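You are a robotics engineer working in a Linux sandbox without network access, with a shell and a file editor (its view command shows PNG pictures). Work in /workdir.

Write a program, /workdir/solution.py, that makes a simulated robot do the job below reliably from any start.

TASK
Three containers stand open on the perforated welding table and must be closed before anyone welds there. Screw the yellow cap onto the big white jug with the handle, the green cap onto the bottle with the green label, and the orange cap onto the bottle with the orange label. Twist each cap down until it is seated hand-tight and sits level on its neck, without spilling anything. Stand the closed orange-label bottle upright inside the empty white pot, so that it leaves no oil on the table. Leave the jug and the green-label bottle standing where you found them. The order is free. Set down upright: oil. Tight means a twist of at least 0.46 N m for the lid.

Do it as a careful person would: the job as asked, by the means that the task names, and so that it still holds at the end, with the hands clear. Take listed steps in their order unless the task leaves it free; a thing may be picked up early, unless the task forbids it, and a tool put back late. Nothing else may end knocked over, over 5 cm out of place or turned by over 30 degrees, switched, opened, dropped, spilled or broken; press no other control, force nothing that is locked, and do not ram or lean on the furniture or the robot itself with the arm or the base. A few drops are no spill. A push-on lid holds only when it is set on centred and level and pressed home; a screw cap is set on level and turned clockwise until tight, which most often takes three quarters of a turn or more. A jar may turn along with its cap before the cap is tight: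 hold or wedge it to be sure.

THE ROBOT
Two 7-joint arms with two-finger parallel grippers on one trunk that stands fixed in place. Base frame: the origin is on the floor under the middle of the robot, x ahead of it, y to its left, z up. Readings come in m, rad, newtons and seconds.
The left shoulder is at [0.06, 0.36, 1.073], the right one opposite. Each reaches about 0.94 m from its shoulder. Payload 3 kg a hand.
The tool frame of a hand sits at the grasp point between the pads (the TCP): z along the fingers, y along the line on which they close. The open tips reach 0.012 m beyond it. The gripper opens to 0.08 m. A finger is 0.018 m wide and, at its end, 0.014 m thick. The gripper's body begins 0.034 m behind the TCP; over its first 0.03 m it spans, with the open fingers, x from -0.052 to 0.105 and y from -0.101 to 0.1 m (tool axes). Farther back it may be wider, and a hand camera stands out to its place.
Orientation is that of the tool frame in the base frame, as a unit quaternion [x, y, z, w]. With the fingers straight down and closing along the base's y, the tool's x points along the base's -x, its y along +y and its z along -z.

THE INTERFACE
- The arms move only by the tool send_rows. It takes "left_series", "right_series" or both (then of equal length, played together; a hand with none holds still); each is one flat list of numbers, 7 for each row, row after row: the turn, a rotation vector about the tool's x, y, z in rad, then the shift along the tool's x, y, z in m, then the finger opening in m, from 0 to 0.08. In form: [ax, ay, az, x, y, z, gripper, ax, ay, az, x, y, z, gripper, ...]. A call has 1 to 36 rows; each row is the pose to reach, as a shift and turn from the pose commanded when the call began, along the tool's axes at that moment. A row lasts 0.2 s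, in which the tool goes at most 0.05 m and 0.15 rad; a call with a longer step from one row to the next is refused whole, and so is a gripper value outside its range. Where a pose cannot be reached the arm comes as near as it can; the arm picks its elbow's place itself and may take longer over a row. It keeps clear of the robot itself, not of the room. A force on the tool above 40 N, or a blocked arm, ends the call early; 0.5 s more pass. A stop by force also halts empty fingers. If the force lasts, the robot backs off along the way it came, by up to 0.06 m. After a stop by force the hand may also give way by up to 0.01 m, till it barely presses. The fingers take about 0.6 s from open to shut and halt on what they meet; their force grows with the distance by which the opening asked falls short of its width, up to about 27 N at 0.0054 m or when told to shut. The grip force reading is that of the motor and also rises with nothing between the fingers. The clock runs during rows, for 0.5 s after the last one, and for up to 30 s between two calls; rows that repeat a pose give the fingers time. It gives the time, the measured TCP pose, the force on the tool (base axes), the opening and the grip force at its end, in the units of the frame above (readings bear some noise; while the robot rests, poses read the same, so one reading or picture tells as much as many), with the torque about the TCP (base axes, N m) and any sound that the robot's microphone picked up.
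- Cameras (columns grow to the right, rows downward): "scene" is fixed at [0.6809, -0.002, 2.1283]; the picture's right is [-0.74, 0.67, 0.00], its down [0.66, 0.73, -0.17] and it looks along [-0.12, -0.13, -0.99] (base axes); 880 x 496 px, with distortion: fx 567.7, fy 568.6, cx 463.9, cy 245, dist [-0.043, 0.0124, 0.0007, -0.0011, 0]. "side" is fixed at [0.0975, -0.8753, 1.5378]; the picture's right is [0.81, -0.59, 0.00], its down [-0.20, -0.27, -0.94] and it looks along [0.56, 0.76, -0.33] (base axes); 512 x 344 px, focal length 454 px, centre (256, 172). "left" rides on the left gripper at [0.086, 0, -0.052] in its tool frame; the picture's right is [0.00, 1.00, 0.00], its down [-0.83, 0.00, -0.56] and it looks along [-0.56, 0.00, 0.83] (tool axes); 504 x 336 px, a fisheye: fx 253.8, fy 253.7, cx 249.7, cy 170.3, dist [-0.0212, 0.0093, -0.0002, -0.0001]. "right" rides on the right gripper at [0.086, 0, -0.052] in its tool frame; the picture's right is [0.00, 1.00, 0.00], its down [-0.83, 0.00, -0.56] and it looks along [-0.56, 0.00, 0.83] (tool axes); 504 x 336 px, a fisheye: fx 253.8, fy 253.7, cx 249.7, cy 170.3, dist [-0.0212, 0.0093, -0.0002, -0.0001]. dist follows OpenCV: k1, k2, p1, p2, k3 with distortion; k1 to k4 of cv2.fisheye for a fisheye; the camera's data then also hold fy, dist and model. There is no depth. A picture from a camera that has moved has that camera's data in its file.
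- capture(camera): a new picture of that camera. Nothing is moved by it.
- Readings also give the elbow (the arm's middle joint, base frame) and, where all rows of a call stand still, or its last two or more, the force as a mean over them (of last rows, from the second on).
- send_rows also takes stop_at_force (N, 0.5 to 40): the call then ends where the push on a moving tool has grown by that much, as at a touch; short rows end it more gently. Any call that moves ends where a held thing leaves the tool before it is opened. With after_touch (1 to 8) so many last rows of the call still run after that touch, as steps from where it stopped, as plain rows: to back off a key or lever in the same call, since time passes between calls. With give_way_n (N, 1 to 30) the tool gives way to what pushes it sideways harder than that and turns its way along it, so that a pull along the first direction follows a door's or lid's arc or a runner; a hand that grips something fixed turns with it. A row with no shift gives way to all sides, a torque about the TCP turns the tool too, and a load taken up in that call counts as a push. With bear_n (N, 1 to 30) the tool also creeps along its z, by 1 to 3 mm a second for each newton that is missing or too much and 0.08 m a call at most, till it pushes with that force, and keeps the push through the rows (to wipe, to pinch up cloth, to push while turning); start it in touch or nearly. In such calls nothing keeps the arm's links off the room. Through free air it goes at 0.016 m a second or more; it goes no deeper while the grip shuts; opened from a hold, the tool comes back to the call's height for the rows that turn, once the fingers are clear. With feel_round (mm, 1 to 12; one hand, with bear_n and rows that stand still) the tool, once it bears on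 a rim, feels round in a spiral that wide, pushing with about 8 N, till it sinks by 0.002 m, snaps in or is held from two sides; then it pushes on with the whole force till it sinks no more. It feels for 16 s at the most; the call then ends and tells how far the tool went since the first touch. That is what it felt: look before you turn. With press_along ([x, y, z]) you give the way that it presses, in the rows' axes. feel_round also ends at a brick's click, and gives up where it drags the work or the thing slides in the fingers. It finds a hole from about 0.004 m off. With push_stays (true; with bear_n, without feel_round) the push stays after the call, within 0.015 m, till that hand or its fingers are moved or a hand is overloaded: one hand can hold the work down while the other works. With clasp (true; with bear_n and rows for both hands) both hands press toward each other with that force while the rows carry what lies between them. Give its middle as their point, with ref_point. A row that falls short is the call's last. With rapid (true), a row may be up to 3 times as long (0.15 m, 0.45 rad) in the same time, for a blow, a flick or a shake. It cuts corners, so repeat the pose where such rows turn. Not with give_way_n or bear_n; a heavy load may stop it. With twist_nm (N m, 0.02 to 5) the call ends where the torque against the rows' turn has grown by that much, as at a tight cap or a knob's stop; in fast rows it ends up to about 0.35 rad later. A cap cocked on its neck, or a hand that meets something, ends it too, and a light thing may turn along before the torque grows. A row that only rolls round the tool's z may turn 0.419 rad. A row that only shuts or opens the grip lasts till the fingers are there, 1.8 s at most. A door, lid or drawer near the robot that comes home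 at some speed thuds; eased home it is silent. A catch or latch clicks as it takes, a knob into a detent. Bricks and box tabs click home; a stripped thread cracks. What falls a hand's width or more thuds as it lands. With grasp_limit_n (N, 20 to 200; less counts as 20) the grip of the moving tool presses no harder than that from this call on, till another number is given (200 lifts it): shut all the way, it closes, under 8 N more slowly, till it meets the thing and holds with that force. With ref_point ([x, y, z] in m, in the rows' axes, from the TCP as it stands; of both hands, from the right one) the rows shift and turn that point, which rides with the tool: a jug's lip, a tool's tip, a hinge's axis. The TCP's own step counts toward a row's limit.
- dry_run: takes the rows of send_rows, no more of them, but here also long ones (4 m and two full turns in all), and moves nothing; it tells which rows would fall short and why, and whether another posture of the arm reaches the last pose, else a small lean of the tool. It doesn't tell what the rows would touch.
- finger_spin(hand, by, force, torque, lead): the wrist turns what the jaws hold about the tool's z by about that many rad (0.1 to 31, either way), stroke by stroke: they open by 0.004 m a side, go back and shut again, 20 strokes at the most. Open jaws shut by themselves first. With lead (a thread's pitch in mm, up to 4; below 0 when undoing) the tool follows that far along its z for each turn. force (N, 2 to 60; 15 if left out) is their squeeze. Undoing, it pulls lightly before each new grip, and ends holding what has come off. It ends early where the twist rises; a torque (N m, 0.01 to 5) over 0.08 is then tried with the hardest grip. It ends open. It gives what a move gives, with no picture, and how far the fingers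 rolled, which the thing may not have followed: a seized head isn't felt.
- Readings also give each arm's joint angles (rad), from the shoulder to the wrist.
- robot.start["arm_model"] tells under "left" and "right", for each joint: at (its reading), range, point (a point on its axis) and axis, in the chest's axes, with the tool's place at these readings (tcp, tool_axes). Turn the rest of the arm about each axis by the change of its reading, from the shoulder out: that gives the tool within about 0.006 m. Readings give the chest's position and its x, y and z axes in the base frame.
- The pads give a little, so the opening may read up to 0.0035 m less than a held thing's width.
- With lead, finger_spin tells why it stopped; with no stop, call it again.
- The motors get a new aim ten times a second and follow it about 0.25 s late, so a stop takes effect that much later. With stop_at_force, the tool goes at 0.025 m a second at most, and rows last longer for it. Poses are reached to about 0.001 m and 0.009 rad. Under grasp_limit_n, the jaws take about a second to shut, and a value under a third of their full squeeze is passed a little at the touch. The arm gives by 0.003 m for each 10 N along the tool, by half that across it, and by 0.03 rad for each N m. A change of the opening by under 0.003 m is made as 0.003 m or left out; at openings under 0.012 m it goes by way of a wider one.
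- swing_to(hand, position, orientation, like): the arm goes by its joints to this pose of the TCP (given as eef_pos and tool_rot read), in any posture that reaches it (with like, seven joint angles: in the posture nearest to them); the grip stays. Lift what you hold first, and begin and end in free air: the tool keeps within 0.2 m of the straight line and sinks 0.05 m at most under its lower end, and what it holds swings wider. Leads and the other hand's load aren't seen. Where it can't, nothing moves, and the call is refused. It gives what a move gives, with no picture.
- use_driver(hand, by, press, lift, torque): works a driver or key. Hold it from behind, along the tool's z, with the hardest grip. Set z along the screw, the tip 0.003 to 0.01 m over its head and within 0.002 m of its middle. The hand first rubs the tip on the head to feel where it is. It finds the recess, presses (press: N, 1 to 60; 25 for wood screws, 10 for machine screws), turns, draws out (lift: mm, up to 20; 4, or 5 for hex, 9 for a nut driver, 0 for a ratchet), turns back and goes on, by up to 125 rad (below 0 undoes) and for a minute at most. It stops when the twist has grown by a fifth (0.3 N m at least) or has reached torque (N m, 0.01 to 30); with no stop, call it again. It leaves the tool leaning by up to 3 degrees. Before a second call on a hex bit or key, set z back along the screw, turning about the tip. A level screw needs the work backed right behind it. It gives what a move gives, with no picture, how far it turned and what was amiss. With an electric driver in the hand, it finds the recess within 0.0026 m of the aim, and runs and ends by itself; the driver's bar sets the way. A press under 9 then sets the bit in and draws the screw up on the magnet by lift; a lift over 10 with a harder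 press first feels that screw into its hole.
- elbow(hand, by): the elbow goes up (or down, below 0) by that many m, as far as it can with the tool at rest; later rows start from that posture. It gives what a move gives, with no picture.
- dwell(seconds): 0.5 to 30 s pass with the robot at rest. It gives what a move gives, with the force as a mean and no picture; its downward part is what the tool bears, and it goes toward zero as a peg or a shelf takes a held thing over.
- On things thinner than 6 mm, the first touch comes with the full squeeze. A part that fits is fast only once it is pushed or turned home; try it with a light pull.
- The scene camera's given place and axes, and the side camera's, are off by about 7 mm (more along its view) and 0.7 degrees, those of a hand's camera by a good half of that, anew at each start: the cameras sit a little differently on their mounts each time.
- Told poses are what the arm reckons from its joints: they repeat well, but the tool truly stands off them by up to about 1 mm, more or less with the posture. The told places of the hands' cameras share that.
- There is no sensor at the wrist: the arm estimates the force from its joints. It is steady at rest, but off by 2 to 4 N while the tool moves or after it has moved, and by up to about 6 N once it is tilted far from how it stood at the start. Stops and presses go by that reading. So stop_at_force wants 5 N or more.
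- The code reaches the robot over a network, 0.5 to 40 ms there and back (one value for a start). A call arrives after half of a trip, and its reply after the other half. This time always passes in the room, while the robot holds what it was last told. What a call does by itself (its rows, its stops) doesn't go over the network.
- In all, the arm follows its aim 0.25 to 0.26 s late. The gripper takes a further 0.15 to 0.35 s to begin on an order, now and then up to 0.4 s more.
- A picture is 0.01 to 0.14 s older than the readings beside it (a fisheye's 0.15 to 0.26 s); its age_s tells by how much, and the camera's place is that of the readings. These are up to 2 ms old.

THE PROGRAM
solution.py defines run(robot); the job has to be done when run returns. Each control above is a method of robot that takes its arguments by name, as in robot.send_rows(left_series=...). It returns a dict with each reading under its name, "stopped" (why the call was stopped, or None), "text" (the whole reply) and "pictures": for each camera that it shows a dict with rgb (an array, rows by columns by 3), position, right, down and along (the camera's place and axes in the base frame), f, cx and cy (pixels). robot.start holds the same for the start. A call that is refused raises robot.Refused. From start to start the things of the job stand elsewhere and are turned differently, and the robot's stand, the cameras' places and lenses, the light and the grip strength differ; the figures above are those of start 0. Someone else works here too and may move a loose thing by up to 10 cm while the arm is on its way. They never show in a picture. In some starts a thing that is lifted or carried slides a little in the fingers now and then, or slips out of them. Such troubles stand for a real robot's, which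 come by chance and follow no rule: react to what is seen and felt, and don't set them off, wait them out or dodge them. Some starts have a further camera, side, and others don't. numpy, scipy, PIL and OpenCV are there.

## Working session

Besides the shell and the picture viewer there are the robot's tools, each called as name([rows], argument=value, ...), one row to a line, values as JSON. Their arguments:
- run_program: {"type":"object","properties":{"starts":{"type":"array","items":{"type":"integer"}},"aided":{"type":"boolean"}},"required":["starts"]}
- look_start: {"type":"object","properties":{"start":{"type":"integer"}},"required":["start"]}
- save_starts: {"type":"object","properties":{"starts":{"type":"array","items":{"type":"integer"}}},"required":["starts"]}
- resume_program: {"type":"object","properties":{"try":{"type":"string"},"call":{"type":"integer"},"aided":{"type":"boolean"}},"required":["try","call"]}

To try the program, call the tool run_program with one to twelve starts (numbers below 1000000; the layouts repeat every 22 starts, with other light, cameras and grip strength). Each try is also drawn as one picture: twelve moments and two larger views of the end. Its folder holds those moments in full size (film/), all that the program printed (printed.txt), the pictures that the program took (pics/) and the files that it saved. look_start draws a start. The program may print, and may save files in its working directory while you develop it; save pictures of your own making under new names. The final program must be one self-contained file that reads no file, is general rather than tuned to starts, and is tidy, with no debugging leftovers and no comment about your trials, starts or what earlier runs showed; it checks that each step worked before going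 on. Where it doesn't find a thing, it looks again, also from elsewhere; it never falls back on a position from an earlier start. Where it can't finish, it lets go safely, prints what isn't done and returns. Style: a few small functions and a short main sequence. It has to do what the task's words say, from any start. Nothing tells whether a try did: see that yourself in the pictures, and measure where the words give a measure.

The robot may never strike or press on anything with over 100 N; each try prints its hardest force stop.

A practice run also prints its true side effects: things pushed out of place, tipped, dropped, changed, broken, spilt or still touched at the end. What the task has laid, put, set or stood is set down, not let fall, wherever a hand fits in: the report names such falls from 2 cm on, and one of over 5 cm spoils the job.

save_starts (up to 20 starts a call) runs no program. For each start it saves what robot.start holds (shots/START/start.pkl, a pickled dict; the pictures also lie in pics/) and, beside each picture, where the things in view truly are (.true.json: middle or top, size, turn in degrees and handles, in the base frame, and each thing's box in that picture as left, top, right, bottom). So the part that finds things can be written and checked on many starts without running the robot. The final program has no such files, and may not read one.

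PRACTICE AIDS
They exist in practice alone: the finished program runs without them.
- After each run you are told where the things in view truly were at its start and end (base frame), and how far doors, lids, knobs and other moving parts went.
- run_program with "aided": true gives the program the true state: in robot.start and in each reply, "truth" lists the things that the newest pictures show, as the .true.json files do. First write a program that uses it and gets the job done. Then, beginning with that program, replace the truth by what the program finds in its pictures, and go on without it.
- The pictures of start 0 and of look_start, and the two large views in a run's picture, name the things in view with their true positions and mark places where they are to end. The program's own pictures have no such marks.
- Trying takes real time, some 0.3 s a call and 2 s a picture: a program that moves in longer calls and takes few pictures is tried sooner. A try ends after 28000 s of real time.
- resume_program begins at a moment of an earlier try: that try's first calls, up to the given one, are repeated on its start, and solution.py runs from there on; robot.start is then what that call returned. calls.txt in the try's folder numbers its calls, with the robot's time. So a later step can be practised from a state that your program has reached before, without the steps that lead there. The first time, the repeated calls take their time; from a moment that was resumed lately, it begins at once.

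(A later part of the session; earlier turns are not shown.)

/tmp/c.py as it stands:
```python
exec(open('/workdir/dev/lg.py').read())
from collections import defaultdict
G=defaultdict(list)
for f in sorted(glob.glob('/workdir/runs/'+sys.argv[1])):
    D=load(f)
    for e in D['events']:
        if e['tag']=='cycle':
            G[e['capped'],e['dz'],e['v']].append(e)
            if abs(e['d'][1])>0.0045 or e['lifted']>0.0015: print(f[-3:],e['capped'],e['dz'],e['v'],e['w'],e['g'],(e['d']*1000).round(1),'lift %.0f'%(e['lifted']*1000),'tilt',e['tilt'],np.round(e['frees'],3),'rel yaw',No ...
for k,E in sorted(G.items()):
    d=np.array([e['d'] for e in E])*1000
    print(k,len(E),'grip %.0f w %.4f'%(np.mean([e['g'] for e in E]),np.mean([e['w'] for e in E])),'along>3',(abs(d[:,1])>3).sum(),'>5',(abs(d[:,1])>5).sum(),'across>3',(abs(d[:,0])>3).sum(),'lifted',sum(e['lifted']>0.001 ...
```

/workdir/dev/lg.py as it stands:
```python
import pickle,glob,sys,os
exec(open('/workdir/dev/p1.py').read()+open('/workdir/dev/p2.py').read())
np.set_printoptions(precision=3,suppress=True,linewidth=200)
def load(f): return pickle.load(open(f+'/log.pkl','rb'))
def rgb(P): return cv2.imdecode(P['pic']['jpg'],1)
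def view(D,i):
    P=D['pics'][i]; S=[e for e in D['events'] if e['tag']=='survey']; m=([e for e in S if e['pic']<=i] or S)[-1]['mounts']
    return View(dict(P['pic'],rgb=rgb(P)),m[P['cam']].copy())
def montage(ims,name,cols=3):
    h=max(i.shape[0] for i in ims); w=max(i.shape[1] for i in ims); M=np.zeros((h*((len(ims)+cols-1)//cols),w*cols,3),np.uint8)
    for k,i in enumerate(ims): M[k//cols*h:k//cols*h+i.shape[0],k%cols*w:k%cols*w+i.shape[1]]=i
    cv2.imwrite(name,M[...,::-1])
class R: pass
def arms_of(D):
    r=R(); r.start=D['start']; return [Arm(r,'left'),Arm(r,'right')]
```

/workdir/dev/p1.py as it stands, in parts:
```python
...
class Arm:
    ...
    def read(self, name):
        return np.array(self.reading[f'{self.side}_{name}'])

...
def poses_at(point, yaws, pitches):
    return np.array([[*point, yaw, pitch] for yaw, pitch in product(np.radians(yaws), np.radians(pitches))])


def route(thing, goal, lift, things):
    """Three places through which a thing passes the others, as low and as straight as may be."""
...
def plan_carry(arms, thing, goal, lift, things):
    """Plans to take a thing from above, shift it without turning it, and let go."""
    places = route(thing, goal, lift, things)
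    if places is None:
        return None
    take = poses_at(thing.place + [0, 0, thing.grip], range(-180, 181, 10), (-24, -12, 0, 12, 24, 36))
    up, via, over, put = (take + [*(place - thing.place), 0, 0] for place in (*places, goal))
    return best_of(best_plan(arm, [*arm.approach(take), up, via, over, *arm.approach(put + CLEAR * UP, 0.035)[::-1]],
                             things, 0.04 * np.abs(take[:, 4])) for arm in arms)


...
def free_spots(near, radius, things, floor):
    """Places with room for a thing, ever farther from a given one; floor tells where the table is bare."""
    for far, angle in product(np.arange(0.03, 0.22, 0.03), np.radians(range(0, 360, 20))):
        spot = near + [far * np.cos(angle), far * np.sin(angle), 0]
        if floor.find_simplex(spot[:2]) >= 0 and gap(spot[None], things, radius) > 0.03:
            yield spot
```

run_program(starts=[120,121,122,123,124,125,126,127,128,129,130,131], aided=true)

```text
start 120: the program ran to its end; ended at 628 s after 609 calls; force stops 1, the hardest at 54 N; side effects: way oil/cap is still touched; picture: runs/036_start120/film.png
truly, at the start (base frame, m): grease remover jug middle [0.74, -0.508, 1.074], turned 105.0 degrees; coolant concentrate bottle middle [0.647, 0.233, 1.039], turned 167.0 degrees; gear oil bottle middle [0.811, 0.012, 1.029], turned -176.0 degrees; drip pot top [0.811, 0.217, 0.944], turned -89.0 degrees
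truly, at the end (base frame, m): grease remover jug middle [0.74, -0.508, 1.074], turned 105.0 degrees; coolant concentrate bottle middle [0.647, 0.233, 1.039], turned 167.0 degrees; gear oil bottle middle [0.767, 0.013, 1.029], turned 166.0 degrees; drip pot top [0.811, 0.217, 0.944], turned -89.0 degrees; lid middle [0.767, 0.012, 1.114], turned -13.0 degrees; lid middle [0.65, 0.05, 0.948], turned -90.0 degrees; drip pot middle [0.811, 0.217, 0.975], turned -89.0 degrees; tacked weld coupon middle [0.966, 0.052, 0.943], turned -90.0 degrees; lid middle [0.64, -0.19, 0.951], turned -90.0 degrees; steel plate middle [0.946, -0.178, 0.944], turned -86.0 degrees; tig torch middle [0.984, 0.296, 0.952], turned -90.0 degrees; welding magnet middle [1.108, -0.117, 0.948], turned -70.0 degrees; centre punch middle [1.167, 0.037, 0.946], turned -75.0 degrees
(robot))
         ~~~~~~~~~~~~~~~~~~~~~~~~~~~~~~~~~~~~^^^^^^^^^^^^
  File "solution.py", line 1009, in experiment
    for extra in -0.001, 0.002, 0.005: arm.grip(w + extra)
                                       ~~~~~~~~^^^^^^^^^^^
  File "solution.py", line 174, in grip
    self.send(np.zeros((1, 6)))
    ~~~~~~~~~^^^^^^^^^^^^^^^^^^
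  File "solution.py", line 145, in send
    self.note(self.robot.send_rows(**self.series(rows), **options), self.pose[3] if near is None else near)
              ~~~~~~~~~~~~~~~~~~~~^^^^^^^^^^^^^^^^^^^^^^^^^^^^^^^^
  File "solution.py", line 1038, in call
    r=f(**kw); STATE['n']+=1; STATE['t']=r.get('time_s',STATE['t'])
           ~~~~~~~~~~~~^^
Refused: -0.001 is not a number from 0 to 0.08

t 628.2 cpu 15

start 121: the program ran to its end; ended at 668 s after 663 calls; force stops 0; side effects: none; picture: runs/036_start121/film.png
truly, at the start (base frame, m): grease remover jug middle [0.608, -0.332, 1.074], turned 32.0 degrees; coolant concentrate bottle middle [0.498, 0.28, 1.039], turned -106.0 degrees; gear oil bottle middle [0.683, 0.061, 1.029], turned 78.0 degrees; drip pot top [0.657, 0.336, 0.944], turned -143.0 degrees
truly, at the end (base frame, m): grease remover jug middle [0.608, -0.332, 1.074], turned 32.0 degrees; coolant concentrate bottle middle [0.498, 0.28, 1.039], turned -106.0 degrees; gear oil bottle middle [0.707, 0.071, 1.029], turned 81.0 degrees; drip pot top [0.657, 0.336, 0.944], turned -143.0 degrees
t 667.9 cpu 12

start 122: the program ran to its end; ended at 680 s after 699 calls; force stops 1, the hardest at 40 N; side effects: way oil/cap is still touched; picture: runs/036_start122/film.png
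truly, at the start (base frame, m): grease remover jug middle [0.656, -0.465, 1.074], turned -62.0 degrees; coolant concentrate bottle middle [0.796, 0.139, 1.039], turned -87.0 degrees; gear oil bottle middle [0.73, -0.094, 1.029], turned -62.0 degrees; drip pot top [0.603, 0.263, 0.944], turned -91.0 degrees
truly, at the end (base frame, m): grease remover jug middle [0.656, -0.465, 1.074], turned -62.0 degrees; coolant concentrate bottle middle [0.796, 0.139, 1.039], turned -87.0 degrees; gear oil bottle middle [0.377, -0.348, 1.314], turned -65.0 degrees; drip pot top [0.603, 0.263, 0.944], turned -91.0 degrees; lid middle [0.367, -0.352, 1.397], turned -2.0 degrees
t 679.7 cpu 12

start 123: the program ran to its end; ended at 719 s after 773 calls; force stops 6, the hardest at 51 N; side effects: way oil/cap is still touched; picture: runs/036_start123/film.png
truly, at the start (base frame, m): grease remover jug middle [0.497, -0.372, 1.074], turned -118.0 degrees; coolant concentrate bottle middle [0.714, 0.276, 1.039], turned -84.0 degrees; gear oil bottle middle [0.607, 0.064, 1.029], turned 130.0 degrees; drip pot top [0.52, 0.442, 0.944], turned 67.0 degrees
truly, at the end (base frame, m): grease remover jug middle [0.497, -0.372, 1.074], turned -118.0 degrees; coolant concentrate bottle middle [0.714, 0.276, 1.039], turned -84.0 degrees; gear oil bottle middle [0.363, 0.307, 1.315], turned 158.0 degrees; drip pot top [0.52, 0.442, 0.944], turned 67.0 degrees; lid middle [0.354, 0.311, 1.399], turned 34.0 degrees
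t 718.7 cpu 14

start 124: the program ran to its end; ended at 695 s after 721 calls; force stops 1, the hardest at 40 N; side effects: none; picture: runs/036_start124/film.png
truly, at the start (base frame, m): grease remover jug middle [0.539, -0.535, 1.074], turned 12.0 degrees; coolant concentrate bottle middle [0.618, 0.085, 1.039], turned 128.0 degrees; gear oil bottle middle [0.56, -0.062, 1.029], turned -47.0 degrees; drip pot top [0.607, 0.365, 0.944], turned -57.0 degrees; lid middle [0.45, 0.0, 0.948], turned -90.0 degrees
truly, at the end (base frame, m): grease remover jug middle [0.539, -0.535, 1.074], turned 12.0 degrees; coolant concentrate bottle middle [0.614, 0.127, 1.039], turned 141.0 degrees; gear oil bottle middle [0.649, 0.054, 1.029], turned -40.0 degrees; drip pot top [0.607, 0.365, 0.944], turned -57.0 degrees
t 695.0 cpu 13

start 125: the program ran to its end; ended at 751 s after 737 calls; force stops 0; side effects: none; picture: runs/036_start125/film.png
truly, at the start (base frame, m): grease remover jug middle [0.637, -0.579, 1.074], turned -32.0 degrees; coolant concentrate bottle middle [0.643, -0.028, 1.039], turned 167.0 degrees; gear oil bottle middle [0.776, -0.019, 1.029], turned 114.0 degrees; drip pot top [0.496, 0.152, 0.944], turned -96.0 degrees
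truly, at the end (base frame, m): grease remover jug middle [0.637, -0.579, 1.074], turned -32.0 degrees; coolant concentrate bottle middle [0.64, -0.023, 1.039], turned 167.0 degrees; gear oil bottle middle [0.658, -0.111, 1.029], turned 106.0 degrees; drip pot top [0.496, 0.152, 0.944], turned -96.0 degrees
t 751.1 cpu 14

start 126: the program ran to its end; ended at 702 s after 707 calls; force stops 0; side effects: none; picture: runs/036_start126/film.png
truly, at the start (base frame, m): grease remover jug middle [0.576, -0.253, 1.074], turned 8.0 degrees; coolant concentrate bottle middle [0.385, 0.166, 1.039], turned 168.0 degrees; gear oil bottle middle [0.677, -0.095, 1.029], turned -25.0 degrees; drip pot top [0.562, 0.184, 0.944], turned -72.0 degrees; drip pot middle [0.562, 0.184, 0.975], turned -72.0 degrees; lid middle [0.45, 0.0, 0.948], turned -90.0 degrees
truly, at the end (base frame, m): grease remover jug middle [0.576, -0.253, 1.074], turned 8.0 degrees; coolant concentrate bottle middle [0.385, 0.166, 1.039], turned 168.0 degrees; gear oil bottle middle [0.663, -0.076, 1.029], turned -19.0 degrees; drip pot top [0.562, 0.184, 0.944], turned -72.0 degrees
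t 701.7 cpu 14

start 127: the program ran to its end; ended at 694 s after 686 calls; force stops 0; side effects: none; picture: runs/036_start127/film.png
truly, at the start (base frame, m): grease remover jug middle [0.628, -0.455, 1.074], turned 92.0 degrees; coolant concentrate bottle middle [0.646, 0.143, 1.039], turned 148.0 degrees; gear oil bottle middle [0.651, -0.113, 1.029], turned 46.0 degrees; drip pot top [0.536, 0.322, 0.944], turned 138.0 degrees; lid middle [0.5, 0.05, 0.948], turned -90.0 degrees
truly, at the end (base frame, m): grease remover jug middle [0.628, -0.455, 1.074], turned 92.0 degrees; coolant concentrate bottle middle [0.646, 0.143, 1.039], turned 148.0 degrees; gear oil bottle middle [0.644, -0.099, 1.029], turned 69.0 degrees; drip pot top [0.536, 0.322, 0.944], turned 138.0 degrees
t 693.8 cpu 12

start 128: the program ran to its end; ended at 684 s after 677 calls; force stops 0; side effects: none; picture: runs/036_start128/film.png
truly, at the start (base frame, m): grease remover jug middle [0.675, -0.408, 1.074], turned 76.0 degrees; coolant concentrate bottle middle [0.687, 0.082, 1.039], turned -84.0 degrees; gear oil bottle middle [0.671, -0.08, 1.029], turned -10.0 degrees; drip pot top [0.564, 0.384, 0.944], turned 96.0 degrees
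truly, at the end (base frame, m): grease remover jug middle [0.675, -0.408, 1.074], turned 76.0 degrees; coolant concentrate bottle middle [0.687, 0.082, 1.039], turned -84.0 degrees; gear oil bottle middle [0.68, -0.075, 1.029], turned -14.0 degrees; drip pot top [0.564, 0.384, 0.944], turned 96.0 degrees
t 684.3 cpu 12

start 129: the program ran to its end; ended at 681 s after 671 calls; force stops 0; side effects: none; picture: runs/036_start129/film.png
truly, at the start (base frame, m): grease remover jug middle [0.59, -0.461, 1.074], turned 109.0 degrees; coolant concentrate bottle middle [0.615, 0.022, 1.039], turned -122.0 degrees; gear oil bottle middle [0.682, -0.114, 1.029], turned -146.0 degrees; drip pot top [0.508, 0.304, 0.944], turned 79.0 degrees
truly, at the end (base frame, m): grease remover jug middle [0.59, -0.461, 1.074], turned 109.0 degrees; coolant concentrate bottle middle [0.615, 0.022, 1.039], turned -122.0 degrees; gear oil bottle middle [0.687, -0.109, 1.029], turned -147.0 degrees; drip pot top [0.508, 0.304, 0.944], turned 79.0 degrees
t 680.6 cpu 12

start 130: the program ran to its end; ended at 698 s after 733 calls; force stops 2, the hardest at 40 N; side effects: none; picture: runs/036_start130/film.png
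truly, at the start (base frame, m): grease remover jug middle [0.547, -0.377, 1.074], turned 134.0 degrees; coolant concentrate bottle middle [0.43, 0.195, 1.039], turned 103.0 degrees; gear oil bottle middle [0.619, -0.008, 1.029], turned -137.0 degrees; drip pot top [0.49, 0.381, 0.944], turned -124.0 degrees
truly, at the end (base frame, m): grease remover jug middle [0.547, -0.377, 1.074], turned 134.0 degrees; coolant concentrate bottle middle [0.43, 0.195, 1.039], turned 103.0 degrees; gear oil bottle middle [0.622, -0.068, 1.029], turned -138.0 degrees; drip pot top [0.49, 0.381, 0.944], turned -124.0 degrees
t 697.7 cpu 13

start 131: the program ran to its end; ended at 753 s after 764 calls; force stops 6, the hardest at 49 N; side effects: way oil/cap is still touched; picture: runs/036_start131/film.png
truly, at the start (base frame, m): grease remover jug middle [0.595, -0.426, 1.074], turned 157.0 degrees; coolant concentrate bottle middle [0.65, 0.039, 1.039], turned -70.0 degrees; gear oil bottle middle [0.685, -0.091, 1.029], turned -157.0 degrees; drip pot top [0.745, 0.269, 0.944], turned 101.0 degrees
truly, at the end (base frame, m): grease remover jug middle [0.595, -0.426, 1.074], turned 157.0 degrees; coolant concentrate bottle middle [0.65, 0.039, 1.039], turned -70.0 degrees; gear oil bottle middle [0.367, -0.305, 1.316], turned 164.0 degrees; drip pot top [0.745, 0.269, 0.944], turned 101.0 degrees; lid middle [0.357, -0.309, 1.4], turned -32.0 degrees
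t 753.0 cpu 13
```

```bash
cd /workdir; python3 /tmp/c.py '036_*' | cut -c1-200; python3 dev/rep.py '036_*' stop | grep -v == | sed -e 's/.why.*pos/pos/' | cut -c1-200
```

```text
120 True 0 offset 0.0367 29.1 [ 0.  -5.8] lift 10 tilt 1 [ 0.001 23.8  ] rel yaw 71
120 True 0 deep 0.0367 29.2 [ 3.9 -5.4] lift 1 tilt 2 [] rel yaw 41
120 True 0 press 0.0367 29.3 [ 4.  -6.7] lift 8 tilt 1 [ 0. 24.] rel yaw 48
120 True 0 plain 0.0367 29.4 [ 3.9 -6.1] lift 10 tilt 1 [ 0.001 25.5  ] rel yaw 53
120 True 0 slow 0.0367 29.3 [ 3.8 -6.8] lift 9 tilt 1 [ 0.  22.1] rel yaw 70
120 True 0 pitch 0.0368 28.6 [32.2 -7.4] lift 18 tilt 20 [ 0.004 15.3    0.004 15.4    0.004 15.4  ] rel yaw 72
120 True 0 slow 0.0371 29.1 [ 7.9 -7.9] lift 4 tilt 4 [ 0.  21.4] rel yaw 68
120 True 0 offset 0.0342 29.0 [ 16.4 -11.5] lift 1 tilt 3 [] rel yaw 67
120 True 0 deep 0.0338 28.6 [13.2 -9.7] lift 1 tilt 3 [] rel yaw 61
120 True 0 offset 0.0347 28.8 [ 16.6 -10.1] lift 1 tilt 2 [] rel yaw 64
120 True 0 deep 0.0335 29.1 [15.7 -9.8] lift 0 tilt 1 [] rel yaw 63
120 True 0 offset 0.0328 27.9 [20.6 -9.4] lift 0 tilt 1 [] rel yaw 66
120 True 0 press 0.0 21.2 [23.4 -9.1] lift 1 tilt 3 [] rel yaw 28
120 True 0 press 0.0 23.2 [23.3 -5.6] lift 0 tilt 0 [] rel yaw 55
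121 True 0 plain 0.0373 31.5 [-0.5  9.2] lift 0 tilt 1 [] rel yaw 55
121 True 0 slow 0.0371 31.6 [1.8 7.9] lift 0 tilt 0 [] rel yaw 70
121 True 0 plain 0.0374 31.0 [-0.8  9.4] lift 1 tilt 1 [] rel yaw 55
122 True 0 press 0.037 39.5 [-0.4  6.5] lift 6 tilt 1 [ 0.001 22.5  ] rel yaw 15
122 True 0 plain 0.037 39.1 [-0.4  6.7] lift 10 tilt 1 [ 0.  27.3] rel yaw 42
122 True 0 press 0.037 39.4 [0.3 7. ] lift 6 tilt 1 [ 0.001 25.3  ] rel yaw 23
122 True 0 plain 0.037 38.5 [-1.   6.9] lift 12 tilt 1 [ 0.  24.6] rel yaw 34
122 True 0 slow 0.037 38.9 [-1.   6.7] lift 11 tilt 1 [ 0.  25.8] rel yaw 29
122 True 0 press 0.037 39.0 [-1.5  7.2] lift 7 tilt 1 [ 0.001 26.4  ] rel yaw 30
122 True 0 offset 0.037 39.3 [-5.5  8. ] lift 9 tilt 1 [ 0.  21.6] rel yaw 43
122 True 0 offset 0.0366 38.8 [ 3.3 -0. ] lift 10 tilt 0 [ 0.001 24.3  ] rel yaw 36
122 True 0 pitch 0.037 39.3 [28.8 -8. ] lift 16 tilt 20 [ 0.003 20.7    0.003 29.4    0.013  4.6  ] rel yaw 33
122 True 0 offset 0.0366 39.0 [-3.5 -0.1] lift 10 tilt 0 [ 0.001 24.7  ] rel yaw 31
122 True 0 plain 0.037 38.7 [ 0.2 -7.2] lift 11 tilt 1 [ 0. 24.] rel yaw 32
122 True 0 pitch 0.037 39.6 [28.3 -7.5] lift 19 tilt 21 [ 0.004 17.7    0.004 16.3    0.005 16.5  ] rel yaw 30
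122 True 0 pitch 0.037 38.4 [29.  -7.9] lift 15 tilt 21 [ 0.004 21.2    0.004 28.5    0.004 36.8  ] rel yaw 34
123 True 0 offset 0.0375 31.9 [ -1.6 -10.1] lift 1 tilt 1 [] rel yaw 66
123 True 0 slow 0.0372 32.1 [0.6 8.3] lift 11 tilt 1 [ 0.001 28.1  ] rel yaw 61
123 True 0 press 0.0372 32.3 [0.4 8.1] lift 11 tilt 1 [ 0.001 27.2  ] rel yaw 70
123 True 0 deep 0.0369 32.0 [0.3 5.7] lift 1 tilt 2 [] rel yaw 32
123 True 0 press 0.0375 32.1 [0.4 9. ] lift 7 tilt 1 [ 0.  27.4] rel yaw 56
123 True 0 press 0.0375 32.0 [0.5 9.3] lift 7 tilt 1 [ 0.  27.8] rel yaw 63
123 True 0 deep 0.0375 32.4 [-0.2  5.5] lift 1 tilt 2 [] rel yaw 33
123 True 0 deep 0.0372 31.6 [2.2 4.6] lift 1 tilt 3 [] rel yaw 29
123 True 0 offset 0.0375 31.9 [ 3.8 10.9] lift 1 tilt 2 [] rel yaw 73
123 True 0 slow 0.0375 32.1 [ 0.9 -9.1] lift 1 tilt 2 [] rel yaw 64
123 True 0 offset 0.0372 31.8 [ 1.4 -5.6] lift 11 tilt 2 [ 0.001 24.9  ] rel yaw 64
123 True 0 deep 0.0372 31.8 [-3.5 -6.4] lift 1 tilt 1 [] rel yaw 24
123 True 0 offset 0.0372 31.8 [ 1. -6.] lift 12 tilt 1 [ 0.001 27.1  ] rel yaw 73
123 True 0 deep 0.0372 32.0 [-3.  -6.5] lift 0 tilt 1 [] rel yaw 43
123 True 0 plain 0.0372 32.5 [-2.6 -6.3] lift 12 tilt 1 [ 0.001 27.6  ] rel yaw 70
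123 True 0 pitch 0.0375 32.1 [24.4 -5.8] lift 14 tilt 19 [ 0.004 26.2    0.004 37.9    0.013  1.6  ] rel yaw 70
123 True 0 offset 0.0369 32.4 [0.1 7.2] lift 10 tilt 2 [ 0.  28.1] rel yaw 54
123 True 0 slow 0.0372 32.4 [-1.6  7.8] lift 13 tilt 1 [ 0.001 26.6  ] rel yaw 73
123 True 0 pitch 0.0375 31.8 [24.  8.] lift 14 tilt 19 [ 0.004 26.3    0.004 37.5    0.013  3.8  ] rel yaw 52
123 True 0 slow 0.0369 32.0 [-3.3  8.6] lift 9 tilt 1 [ 0.001 26.5  ] rel yaw 68
123 True 0 slow 0.0375 31.8 [-3.1  7.9] lift 11 tilt 0 [ 0.01  0.2   0.   24.9 ] rel yaw 54
123 True 0 deep 0.0375 31.8 [-3.4  5.6] lift 1 tilt 2 [] rel yaw 23
123 True 0 deep 0.0375 32.1 [-3.6  8.8] lift 0 tilt 1 [] rel yaw 23
123 True 0 slow 0.0375 32.3 [-3.3  8.2] lift 12 tilt 0 [ 0. 27.] rel yaw 57
123 True 0 offset 0.0375 32.1 [-0.3  8.6] lift 12 tilt 1 [ 0.  28.3] rel yaw 67
123 True 0 plain 0.0375 31.6 [-3.9  8.8] lift 11 tilt 0 [ 0.  27.2] rel yaw 61
123 True 0 slow 0.0375 32.2 [-4.   8.8] lift 12 tilt 0 [ 0. 27.] rel yaw 68
123 True 0 plain 0.0375 31.7 [-4.9 10.2] lift 0 tilt 1 [] rel yaw 69
123 True 0 offset 0.0375 32.3 [-0.2  7.7] lift 0 tilt 0 [] rel yaw 66
123 True 0 slow 0.0369 32.5 [ 0.4 -5.6] lift 9 tilt 1 [ 0.001 29.4  ] rel yaw 48
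123 True 0 pitch 0.0369 32.5 [28.7 -6.7] lift 18 tilt 20 [ 0.003 20.7    0.003 27.1    0.003 30.   ] rel yaw 60
123 True 0 offset 0.0369 31.9 [ 4.3 -7.2] lift 11 tilt 0 [ 0.  28.1] rel yaw 52
123 True 0 pitch 0.0369 32.0 [28.8 -6.6] lift 17 tilt 20 [ 0.004 21.8    0.004 28.     0.004 34.   ] rel yaw 59
123 True 0 plain 0.0369 31.7 [ 0.2 -7.8] lift 11 tilt 0 [ 0.  27.8] rel yaw 51
124 True 0 deep 0.0368 36.7 [-0.8  7.4] lift 0 tilt 1 [] rel yaw 6
124 True 0 pitch 0.0368 36.4 [28.   7.5] lift 15 tilt 20 [ 0.004 25.5    0.004 32.9    0.     2.6  ] rel yaw 27
124 True 0 press 0.0368 36.9 [3.6 7.9] lift 11 tilt 1 [ 0.  28.1] rel yaw 32
124 True 0 deep 0.0368 36.9 [4.1 6.6] lift 0 tilt 1 [] rel yaw 13
124 True 0 slow 0.0366 36.9 [3.1 7.8] lift 9 tilt 0 [ 0.  27.8] rel yaw 24
124 True 0 deep 0.0368 37.1 [4.2 7.3] lift 0 tilt 1 [] rel yaw 1
124 True 0 pitch 0.0372 36.8 [31.2  3.2] lift 20 tilt 20 [ 0.004 20.9    0.004 21.2    0.004 19.3  ] rel yaw 42
124 True 0 press 0.0368 36.9 [3.4 8.2] lift 3 tilt 0 [ 0.  25.5] rel yaw 32
124 True 0 press 0.0368 36.9 [3.4 6.5] lift 5 tilt 1 [ 0.  26.4] rel yaw 20
124 True 0 plain 0.0366 36.9 [2.8 6.2] lift 12 tilt 1 [ 0.001 25.9  ] rel yaw 22
124 True 0 deep 0.0368 36.9 [2.8 6. ] lift 0 tilt 1 [] rel yaw 4
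124 True 0 slow 0.0368 37.6 [3.5 7.7] lift 12 tilt 0 [ 0.  28.5] rel yaw 32
124 True 0 pitch 0.0368 36.9 [31.8  1.2] lift 19 tilt 21 [ 0.004 18.9    0.003 19.6    0.003 21.5  ] rel yaw 42
124 True 0 slow 0.0372 36.5 [3.7 7.8] lift 0 tilt 0 [] rel yaw 34
124 True 0 pitch 0.0372 36.6 [5.2 4.5] lift 0 tilt 0 [] rel yaw 23
125 True 0 press 0.0374 32.2 [1.4 6.9] lift 5 tilt 1 [ 0.001 28.6  ] rel yaw 47
125 True 0 pitch 0.0374 32.4 [27.7 -2.9] lift 21 tilt 20 [ 0.005 21.5    0.006 20.     0.005 22.3  ] rel yaw 59
125 True 0 press 0.0371 32.0 [ 0.3 -7.4] lift 6 tilt 0 [ 0.  27.1] rel yaw 44
125 True 0 plain 0.0374 31.5 [ 0.3 -8.4] lift 13 tilt 1 [ 0.  24.5] rel yaw 60
125 True 0 offset 0.0374 32.5 [ 3.7 -8. ] lift 11 tilt 1 [ 0.  27.5] rel yaw 59
125 True 0 deep 0.0374 31.6 [ 0.1 -7. ] lift 0 tilt 1 [] rel yaw 15
125 True 0 press 0.0367 31.8 [ 0.3 -7.8] lift 6 tilt 1 [ 0.  26.5] rel yaw 46
125 True 0 plain 0.0374 31.9 [-0.6 -7.9] lift 13 tilt 1 [ 0.  23.4] rel yaw 44
125 True 0 press 0.0374 31.5 [ 1.2 -0.8] lift 6 tilt 1 [ 0.  30.9] rel yaw 36
125 True 0 deep 0.0374 33.1 [-0.7 -7. ] lift 0 tilt 1 [] rel yaw 25
125 True 0 deep 0.0374 31.9 [-1.1 -8.1] lift 0 tilt 1 [] rel yaw 35
125 True 0 press 0.0374 31.9 [ 1.1 10.4] lift 1 tilt 1 [] rel yaw 44
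125 True 0 slow 0.0374 32.1 [ 1.9 10.1] lift 1 tilt 2 [] rel yaw 45
125 True 0 press 0.0371 32.2 [0.3 6.2] lift 6 tilt 1 [ 0.001 31.2  ] rel yaw 53
125 True 0 offset 0.0371 32.3 [5.2 6. ] lift 13 tilt 1 [ 0.  26.7] rel yaw 47
126 True 0 press 0.0374 38.1 [ 0.7 -8.7] lift 0 tilt 0 [] rel yaw 28
127 True 0 plain 0.0366 30.4 [-2.   8.6] lift 12 tilt 0 [ 0.  28.4] rel yaw 33
127 True 0 slow 0.0369 29.7 [-0.6  8.7] lift 0 tilt 0 [] rel yaw 44
127 True 0 plain 0.0372 30.0 [ -0.4 -12.3] lift 1 tilt 3 [] rel yaw 23
127 True 0 offset 0.0374 29.5 [-1.8 -9. ] lift 0 tilt 1 [] rel yaw 28
127 True 0 plain 0.037 30.3 [-1.2  5.3] lift 10 tilt 1 [ 0.001 28.2  ] rel yaw 29
127 True 0 deep 0.037 29.8 [-1.   6.7] lift 0 tilt 1 [] rel yaw 6
127 True 0 plain 0.0372 30.1 [-1.4  8.1] lift 0 tilt 0 [] rel yaw 41
127 True 0 press 0.037 29.9 [0.2 9.8] lift 0 tilt 1 [] rel yaw 12
129 True 0 press 0.0375 34.8 [-2.4 10. ] lift 0 tilt 1 [] rel yaw 77
129 True 0 press 0.0372 35.1 [ 0.9 -4.5] lift 0 tilt 0 [] rel yaw 79
129 True 0 slow 0.0372 35.0 [0.9 4.5] lift 0 tilt 0 [] rel yaw 0
130 True 0 plain 0.0372 38.0 [-0.7 10.7] lift 1 tilt 1 [] rel yaw 48
130 True 0 plain 0.037 38.6 [-0.3  4.6] lift 0 tilt 0 [] rel yaw 32
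130 True 0 deep 0.037 37.7 [-0.6  6.3] lift 1 tilt 2 [] rel yaw 20
130 True 0 offset 0.037 38.0 [2.9 7.9] lift 10 tilt 1 [ 0.001 27.1  ] rel yaw 51
130 True 0 press 0.037 38.2 [-0.6  7.4] lift 6 tilt 1 [ 0.001 28.9  ] rel yaw 29
130 True 0 deep 0.037 38.1 [-2.1  5.1] lift 1 tilt 2 [] rel yaw 6
130 True 0 plain 0.037 37.9 [-1.5  7.7] lift 13 tilt 1 [ 0.001 29.6  ] rel yaw 45
130 True 0 offset 0.037 37.9 [2.6 8.4] lift 10 tilt 1 [ 0.  29.6] rel yaw 37
130 True 0 deep 0.0372 37.9 [-1.5  8.5] lift 0 tilt 1 [] rel yaw 15
130 True 0 offset 0.0372 38.2 [2.6 8.6] lift 11 tilt 1 [ 0.  29.1] rel yaw 46
130 True 0 plain 0.0374 38.4 [-1.5 -7.1] lift 11 tilt 1 [ 0.  27.5] rel yaw 47
130 True 0 plain 0.0374 37.4 [-2.3 -8.1] lift 11 tilt 1 [ 0.  26.2] rel yaw 51
130 True 0 slow 0.0374 38.2 [-2.8 -8.3] lift 13 tilt 1 [ 0.001 24.8  ] rel yaw 49
130 True 0 offset 0.0374 38.0 [-7.6 -6.8] lift 10 tilt 1 [ 0.001 29.3  ] rel yaw 32
130 True 0 slow 0.0369 37.4 [-2.9 -8. ] lift 10 tilt 1 [ 0.01   0.3    0.001 29.8  ] rel yaw 36
130 True 0 slow 0.0374 37.6 [-3.1 -7. ] lift 12 tilt 1 [ 0.  28.3] rel yaw 37
130 True 0 pitch 0.0376 38.1 [ 1.  -5.7] lift 0 tilt 0 [] rel yaw 47
130 True 0 offset 0.037 38.1 [-1.3 -6.6] lift 11 tilt 1 [ 0.  29.6] rel yaw 46
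130 True 0 plain 0.0369 37.9 [-6.1 -5.7] lift 11 tilt 1 [ 0.  29.2] rel yaw 41
130 True 0 offset 0.037 37.8 [-1.1 -7.3] lift 13 tilt 0 [ 0.  26.8] rel yaw 52
130 True 0 plain 0.037 38.2 [-6.1 -7.7] lift 10 tilt 0 [ 0.  29.7] rel yaw 34
130 True 0 offset 0.037 37.2 [-10.2  -6.5] lift 11 tilt 0 [ 0.  29.4] rel yaw 40
130 True 0 offset 0.0372 37.9 [-1.2 -7.3] lift 13 tilt 0 [ 0.  27.9] rel yaw 50
130 True 0 deep 0.037 38.1 [-4.2 -9.4] lift 0 tilt 0 [] rel yaw 24
130 True 0 offset 0.037 38.3 [-10.   -7.5] lift 9 tilt 0 [ 0. 28.] rel yaw 33
130 True 0 slow 0.0372 38.3 [-6.4 -8.6] lift 12 tilt 0 [ 0.  29.1] rel yaw 39
131 True 0 press 0.037 36.8 [-1.5 -7.5] lift 5 tilt 1 [ 0.  25.3] rel yaw 47
131 True 0 slow 0.037 37.0 [-1.5 -7.3] lift 11 tilt 1 [ 0.  25.3] rel yaw 57
131 True 0 slow 0.0374 36.9 [-0.9 -8.4] lift 10 tilt 1 [ 0. 22.] rel yaw 66
131 True 0 deep 0.0374 37.0 [-1.4 -7.6] lift 0 tilt 1 [] rel yaw 41
131 True 0 pitch 0.0374 37.1 [25.8 -8.1] lift 17 tilt 19 [ 0.004 20.1    0.     1.7  ] rel yaw 72
131 True 0 press 0.0374 36.7 [2.3 8.4] lift 0 tilt 0 [] rel yaw 51
131 True 0 press 0.0374 36.7 [ 0.8 -8. ] lift 4 tilt 1 [ 0.001 21.7  ] rel yaw 49
131 True 0 pitch 0.0366 37.1 [ 8.1 -5.4] lift 0 tilt 0 [] rel yaw 70
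131 True 0 slow 0.0374 37.0 [4. 6.] lift 10 tilt 1 [ 0.  25.5] rel yaw 64
131 True 0 press 0.037 37.0 [3.1 6.5] lift 10 tilt 1 [ 0.011  0.9    0.    24.4  ] rel yaw 61
131 True 0 press 0.0366 37.5 [6.6 7.2] lift 4 tilt 0 [ 0. 26.] rel yaw 59
131 True 0 pitch 0.0366 37.3 [35.   6.9] lift 18 tilt 20 [ 0.004 19.2    0.004 20.5    0.004 25.3  ] rel yaw 58
131 True 0 slow 0.0366 36.8 [5.3 7.9] lift 4 tilt 0 [ 0.  26.1] rel yaw 64
131 True 0 pitch 0.0366 36.4 [34.4  7.7] lift 17 tilt 20 [ 0.004 19.7    0.004 25.3    0.004 27.   ] rel yaw 69
131 True 0 press 0.0366 37.1 [12.   2.8] lift 2 tilt 5 [ 0.002 24.6    0.002 34.4    0.004  3.7  ] rel yaw 54
131 True 0 pitch 0.037 37.2 [35.   8.4] lift 17 tilt 20 [ 0.003 19.6    0.003 24.2    0.004 29.7  ] rel yaw 54
131 True 0 pitch 0.0366 37.2 [34.8  7.7] lift 18 tilt 20 [ 0.004 16.3    0.004 19.     0.004 23.1  ] rel yaw 72
(True, 0, 'deep') 133 grip 34 w 0.0370 along>3 29 >5 22 across>3 29 lifted 0
(True, 0, 'offset') 135 grip 34 w 0.0372 along>3 25 >5 25 across>3 27 lifted 20
(True, 0, 'pitch') 140 grip 35 w 0.0371 along>3 20 >5 16 across>3 34 lifted 17
(True, 0, 'plain') 122 grip 35 w 0.0370 along>3 28 >5 23 across>3 13 lifted 17
(True, 0, 'press') 121 grip 34 w 0.0354 along>3 32 >5 26 across>3 23 lifted 21
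(True, 0, 'slow') 127 grip 34 w 0.0373 along>3 30 >5 25 across>3 28 lifted 20
 614 c594 p13 stop  {pos': [0.767, 0.0179, 1.1364], 'force': [1.3, 2.2, 2.8], 'sound': ''}
 626 c641 p12 stop  {pos': [0.7076, -0.0628, 1.1106], 'force': [0.7, 0.9, 4.6], 'sound': ''}
 381 c385 p12 stop  {pos': [0.6229, 0.0607, 1.114], 'force': [0.5, -0.4, 1.1], 'sound': ''}
 382 c387 p12 stop  {pos': [0.6218, 0.0616, 1.1141], 'force': [0.0, -0.2, -1.0], 'sound': ''}
 516 c543 p12 stop  {pos': [0.6159, 0.061, 1.112], 'force': [0.8, 0.9, 1.6], 'sound': ''}
 526 c554 p12 stop  {pos': [0.6397, 0.0441, 1.1135], 'force': [1.7, -0.1, 1.5], 'sound': ''}
 549 c582 p12 stop  {pos': [0.6409, 0.0622, 1.1132], 'force': [-0.3, 1.8, 3.8], 'sound': ''}
 579 c608 p12 stop  {pos': [0.6587, 0.0582, 1.1134], 'force': [0.7, 0.4, 0.2], 'sound': ''}
 391 c391 p12 stop  {pos': [0.6221, -0.0196, 1.1135], 'force': [-1.2, -1.3, 0.2], 'sound': ''}
 450 c453 p12 stop  {pos': [0.6048, -0.007, 1.1136], 'force': [-1.3, -1.2, 0.3], 'sound': ''}
 634 c666 p12 stop  {pos': [0.6231, -0.0476, 1.1132], 'force': [-0.6, -2.5, 1.4], 'sound': ''}
 541 c529 p13 stop  {pos': [0.7269, -0.0381, 1.1143], 'force': [-1.1, -0.5, -2.6], 'sound': ''}
 544 c533 p13 stop  {pos': [0.7267, -0.0382, 1.1138], 'force': [0.3, -0.3, 0.9], 'sound': ''}
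 548 c539 p13 stop  {pos': [0.7251, -0.0373, 1.1144], 'force': [1.0, -0.3, -0.1], 'sound': ''}
 587 c578 p13 stop  {pos': [0.7185, -0.0319, 1.1033], 'force': [-0.4, -0.2, -1.0], 'sound': ''}
 633 c625 p13 stop  {pos': [0.7193, -0.0316, 1.1032], 'force': [-0.6, -1.1, 1.7], 'sound': ''}
 720 c726 p13 stop  {pos': [0.7285, 0.0314, 1.1147], 'force': [-0.2, -1.4, 3.7], 'sound': ''}
```

```bash
cd /workdir; cat > /tmp/d.py <<'E'
exec(open('/workdir/dev/lg.py').read())
from collections import defaultdict
G=defaultdict(lambda:[0,0])
for f in sorted(glob.glob('/workdir/runs/03[56]*')):
    D=load(f); C=[e for e in D['events'] if e['tag']=='cycle' and e['capped']]
    s=''.join(('P' if e['d'][1]>0 else 'M') if e['lifted']>0.0015 else ('+' if e['d'][1]>0.0045 else '-' if e['d'][1]<-0.0045 else '.') for e in C)
    print(f[-12:],s,[e['name'] for e in D['events'] if e['tag']=='stroke'][:1])
    if f.endswith('120') and '036' in f: continue
    for k,e in enumerate(C):
        if k==0 or s[k-1]=='.':
            g=G[f[14:17],e['v']]; g[0]+=s[k]!='.'; g[1]+=1
for k in sorted(G): print(k,G[k])
E
python3 /tmp/d.py
```

```text
035_start120 ...................-............................ ['left']
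035_start121 ...PP+.......................................... ['right']
035_start122 ......................................PPPP+..... ['right']
035_start123 .........................................-...... ['right']
035_start124 .+..........+..................+................ ['right']
035_start125 .+.....................+........................ ['right']
035_start126 -............................................... ['left']
035_start127 ..P........+++................................P+ ['right']
035_start128 ................................................ ['right']
035_start129  []
035_start130 PPP.....-..+.........P+...........P+PP++...++..+ ['right']
035_start131 ........................................PP-M-.-. ['right']
036_start120 .......................M-MMMMM-----.........--...... ['left']
036_start121 ......................................++........+................. ['left']
036_start122 .....................................................PPPPPPPMMMMMM ['right']
036_start123 ........-..................PP+P.P+.++-..M-M-MMPPPPP++PPPP++..MMMMM ['right']
036_start124 ..............+P.............P+P+PPPP+PP+..............+.......... ['right']
036_start125 .................PMMMM-MMM--++..........................PP........ ['right']
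036_start126 ...............-.................................................. ['left']
036_start127 .............P+.......................-.-..............P+++....... ['right']
036_start128 .................................................................. ['right']
036_start129 ............+......................-.............+................ ['right']
036_start130 .....++............+PP+PP+P.MMM.MMM-................MMMMMM-MM..... ['right']
036_start131 ..MMM-M.....+.......M-.P...................P...............PPPPPPP ['right']
('035', 'dip') [8, 170]
('035', 'plain') [9, 156]
('035', 'soft') [5, 160]
('036', 'deep') [3, 103]
('036', 'offset') [5, 103]
('036', 'pitch') [1, 109]
('036', 'plain') [7, 96]
('036', 'press') [13, 91]
('036', 'slow') [4, 92]
```

```bash
cd /workdir; cat dev/tp.py; cat dev/data.py; cat dev/off.py
```

```text
import sys,time,data,numpy as np
exec(open('p1.py').read())
class R: pass
def setup(s,jit=None):
    D=data.load(s); T=D['T']; r=R(); r.start=D['start']
    arms=[Arm(r,'left'),Arm(r,'right')]
    jug,oil,cool,pot=job_things()
    for t in (jug,oil,cool,pot,jug.cap,oil.cap,cool.cap): t.place=np.array([*T[t.name],TABLE])
    jug.yaw=T['jugyaw']
    return arms,jug,oil,cool,pot
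def d(p,i=2): return 'NONE' if not p else f'{p.arm.side[0]}{np.degrees(p.path[i,3]):.0f}/{np.degrees(p.path[i,4]):.0f}({p.merit*1000:.0f})'
def sim(arms,jug,oil,cool,pot):
    things=[jug,oil,cool,pot,jug.cap,oil.cap,cool.cap]; floor=Delaunay([t.place[:2] for t in things]); out=''
    oth=lambda *ex:[t for t in things if t not in ex]
    for v in (jug,oil,cool):
        home=v.place.copy(); out+=' |'
        for spot in free_spots(v,oth(v),floor):
            if plan_closing(arms,v,spot,oth(v)):
                if spot is v.place: break
                p=v.collar and plan_carry(arms,v,spot,0.012,oth(v))
                if p: out+=f' mv{np.round((spot-home)[:2]*100).astype(int)} '+d(p); break
        else: out+=' NOSPOT'; continue
        v.place=spot
        out+=' c:'+d(plan_carry(arms,v.cap,spot+[0,0,v.seat],HOVER,oth(v.cap))); things.remove(v.cap)
        tw,ho=plan_closing(arms,v,spot,oth(v)); out+=' t:'+d(tw)+(' h:'+d(ho) if ho else ''); v.tight=v.capped=True
        if v is oil: out+=' pot:'+d(plan_carry(arms,v,pot.place+[0,0,.004],0.095,oth(v))); v.place=pot.place.copy()
        elif spot is not home and np.any(spot!=home): out+=' back:'+d(plan_carry(arms,v,home,0.012,oth(v))); v.place=home
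    return out
if __name__=='__main__':
  for s in map(int,sys.argv[1:]):
    t0=time.time(); o=sim(*setup(s)); print(f'{s:2d}',o,f'{time.time()-t0:.0f}s',flush=True)
import pickle,glob,numpy as np
def load(s):
    f=[f for f in glob.glob(f'/workdir/runs/01[0-2]_start{s}/log.pkl')+sorted(glob.glob(f'/workdir/runs/02[0134]_start{s}/log.pkl'))][0] if isinstance(s,int) else s
    D=pickle.load(open(f,'rb')); T={}
    lids=set()
    for tr in [D['start']['truth']]+[l['truth'] for l in D['log'][:9]]:
        for t in tr or []:
            if t['name']=='lid': lids.add(tuple(t['centre']))
            elif t['name']=='grease remover jug': T['jug']=np.array(t['centre'][:2]); T['jugyaw']=np.radians(t['yaw'])
            elif t['name'].startswith('coolant'): T['green-label bottle']=np.array(t['centre'][:2])
            elif t['name'].startswith('gear'): T['orange-label bottle']=np.array(t['centre'][:2])
            elif t['name']=='drip pot': T['pot']=np.array(t.get('centre',t.get('top'))[:2])
    lids=sorted(lids,key=lambda c:c[1])
    y=[l for l in lids if l[2]>0.95]
    if y: g=np.array(y[0][:2])+[0.01,0.24]
    elif lids: g=np.array(lids[-1][:2])
    else: g=load(s%22)['T']['green cap']
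    if isinstance(s,int) and s>=22: g=load(s%22)['T']['green cap']
    T['green cap']=g; T['orange cap']=g-[0,0.12]; T['yellow cap']=g-[0.01,0.24]
    D['T']=T; D['nl']=len(lids)
    return D
# offline check of the survey on recorded pictures
import data,sys,time
exec(open('p1.py').read()+open('p2.py').read()+open('p3.py').read())
def LOG(tag,th,**kw):
    if tag=='capped': print('  %s on %.2f off %.2f'%(th.name[0],kw['on'],kw['off']),end='')
class R: pass
for s in map(int,sys.argv[1:]):
    D=data.load(s); T=D['T']; r=R(); r.start=D['start']; b=Bench(r); t0=time.time()
    b.tour=lambda lo:[View(l['pic'],b.mounts[l['cam']]) for l in D['log'][:9]]
    b.survey()
    print('\n',s,' '.join('%5.1f %5.1f |'%tuple((th.place[:2]-T[th.name])*1000) if th.place is not None else 'NONE' for th in b.things()),'yaw %.0f'%((np.degrees(b.jug.yaw-T['jugyaw'])+90)%180-90),'%.1fs'%(time.time()-t0))
```

```bash
cd /workdir/dev; python3 - <<'E'
s=open('p1.py').read()
s=s.replace('''    """Plans to take a thing from above, shift it without turning it, and let go."""
    places = route(thing, goal, lift, things)
    if places is None:
        return None
    take = poses_at(thing.place + [0, 0, thing.grip], range(-180, 181, 10), (-24, -12, 0, 12, 24, 36))
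''','''    """Plans to take a thing from above, shift it without turning it, and let go.

    A closed bottle is taken with a leaning hand: pads that are in line with its cap may cling to it."""
    places = route(thing, goal, lift, things)
    if places is None:
        return None
    pitches = (-26, -18, 18, 26, 36) if thing.capped else (-24, -12, 0, 12, 24, 36)
    take = poses_at(thing.place + [0, 0, thing.grip], range(-180, 181, 10), pitches)
''')
open('p1.py','w').write(s)
s=open('tp.py').read()
s=s.replace("class R: pass","class R: pass\nArm.can_follow=lambda s,p:True").replace("free_spots(v,oth(v),floor):","[v.place,*free_spots(v.place,v.radius,oth(v),floor)]:").replace("f'{p.arm.side[0]}{np.degrees(p.path[i,3]):.0f}","f'{p.arm.side[0]}{np.degrees(p.path[i,3]):.0f}")
open('tp.py','w').write(s)
E
export OMP_NUM_THREADS=1; (python3 tp.py 0 1 2 3 4 5 6 7 8 9 10 > /tmp/o1 2>&1 &  python3 tp.py 11 12 13 14 15 16 17 18 19 20 21 > /tmp/o2 2>&1; wait); cat /tmp/o1 /tmp/o2
```

```text
 0  | c:r0/0(11) t:r135/0(27) | mv[-11 -10] r20/12(1) c:r30/0(11) t:r150/0(11) h:l-165/-90(10) pot:r40/36(-2) | c:l-50/0(9) t:r165/0(25) h:l-150/-90(18) 4s
 1  | c:NONE t:r135/0(26) | c:r10/12(1) t:r60/0(15) h:l-165/-90(9) pot:l-20/26(9) | c:l-80/-24(-9) t:l90/0(27) h:r180/-90(15) 2s
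 2  | c:r-10/0(11) t:r120/0(27) | mv[-6  0] r10/0(27) c:r20/0(12) t:r150/0(26) h:l-195/-90(-6) pot:r50/18(13) | c:r40/0(4) t:r165/0(25) h:l-150/-90(18) 5s
 3  | c:r-20/0(11) t:r120/0(28) | c:r30/0(12) t:r165/0(26) h:l-150/-90(14) pot:l-20/18(16) | c:r50/24(-9) t:l75/0(21) h:r195/-90(-1) 4s
 4  | c:r-10/0(12) t:r135/0(29) | c:r30/0(11) t:r150/0(26) h:l-165/-90(11) pot:l-20/18(16) | c:l-60/0(6) t:l75/0(22) h:r195/-90(6) 3s
 5  | c:r-10/0(11) t:r135/0(28) | mv[-2 -3] l-40/0(26) c:r40/12(1) t:l60/0(5) h:r-90/-90(-5) pot:l-40/18(13) | c:r30/0(2) t:r165/0(26) h:l-135/-90(19) 4s
 6  | c:r-20/0(10) t:r105/0(26) | c:r30/0(11) t:r150/0(23) h:l-180/-90(9) pot:r50/18(13) | mv[-3  1] l-30/12(18) c:l-30/12(1) t:l75/0(21) h:r195/-90(-12) back:l-30/18(13) 4s
 7  | c:r-20/0(12) t:r135/0(29) | c:r20/0(13) t:r165/0(27) h:l-165/-90(12) pot:l-10/18(16) | c:r80/24(-8) t:l75/0(27) h:r-45/-90(22) 3s
 8  | c:r0/0(9) t:r120/0(26) | c:r20/0(11) t:r60/0(20) h:l-180/-90(10) pot:l-10/26(10) | mv[-3  1] l-20/0(26) c:l-20/0(11) t:l75/0(24) h:r195/-90(10) back:l-20/18(14) 5s
 9  | c:r-10/0(9) t:r105/0(23) | mv[-6 -2] r30/24(9) c:r30/12(1) t:r150/0(22) h:l-195/-90(-14) pot:l-40/36(0) | mv[-2  3] l-30/12(18) c:l-30/12(1) t:l75/0(20) h:r180/-90(13) back:l-30/18(13) 5s
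10  | c:r-10/12(-1) t:r105/0(22) | mv[-7  6] l-30/24(9) c:l-30/12(1) t:l75/0(20) h:r180/-90(-7) pot:l-30/18(13) | c:l-30/0(12) t:l90/0(26) h:r210/-90(7) 5s
11  | c:r0/0(11) t:r150/0(28) | c:l-30/0(11) t:r165/0(21) h:l-135/-90(15) pot:l0/18(16) | c:l-30/0(6) t:l105/0(28) h:r180/-90(14) 4s
12  | c:r0/0(10) t:r120/0(26) | c:r20/12(-5) t:r150/0(23) h:l-180/-90(9) pot:l-10/26(10) | mv[-6 -2] l-20/12(18) c:l-10/12(1) t:l75/0(22) h:r195/-90(-8) back:l-20/18(14) 4s
13  | c:r0/12(2) t:r150/0(29) | c:l-10/0(11) t:r180/0(24) h:l-135/-90(16) pot:l10/18(16) | mv[-8 -3] l-10/0(28) c:l-10/0(13) t:l90/0(26) h:r195/-90(12) back:l-10/18(15) 6s
14  | c:r-20/0(11) t:r120/0(28) | c:r30/0(13) t:r165/0(27) h:l-150/-90(15) pot:l0/18(16) | c:l-30/0(11) t:l75/0(25) h:r-75/-90(19) 4s
15  | c:r-20/0(9) t:r90/0(25) | mv[-14 -12] r30/12(1) c:r60/0(8) t:r165/0(11) h:l-165/-90(9) pot:r50/18(14) | c:r50/0(4) t:r165/0(25) h:l-150/-90(18) 4s
16  | c:r10/12(-3) t:r150/0(28) | mv[-2  3] r30/0(23) c:r70/0(10) t:l45/0(4) h:r150/-90(6) pot:l-40/18(16) | c:r70/0(10) t:l90/0(18) h:r165/-90(18) 4s
17  | c:r-10/0(11) t:r120/0(27) | c:r30/0(11) t:r165/0(26) h:l-165/-90(12) pot:l-10/18(16) | c:l-30/0(11) t:l75/0(25) h:r195/-90(12) 4s
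18  | c:r0/0(9) t:r120/0(26) | c:r20/0(11) t:r165/0(25) h:l-150/-90(12) pot:l0/18(16) | c:l-30/0(11) t:l75/0(23) h:r165/-90(16) 3s
19  | c:r-10/0(11) t:r135/0(28) | c:r30/0(11) t:r150/0(25) h:l-165/-90(-8) pot:l-20/18(16) | c:r40/0(11) t:r165/0(25) h:l-135/-90(19) 4s
20  | c:r0/0(12) t:r150/0(29) | c:r40/0(11) t:r165/0(25) h:l-135/-90(15) pot:l0/18(16) | c:r70/0(1) t:l90/0(28) h:r-45/-90(20) 4s
21  | c:r-10/0(11) t:r135/0(28) | c:r30/0(11) t:r165/0(13) h:l-165/-90(-2) pot:l-30/18(13) | c:r30/0(8) t:r165/0(24) h:l-135/-90(19) 3s
```

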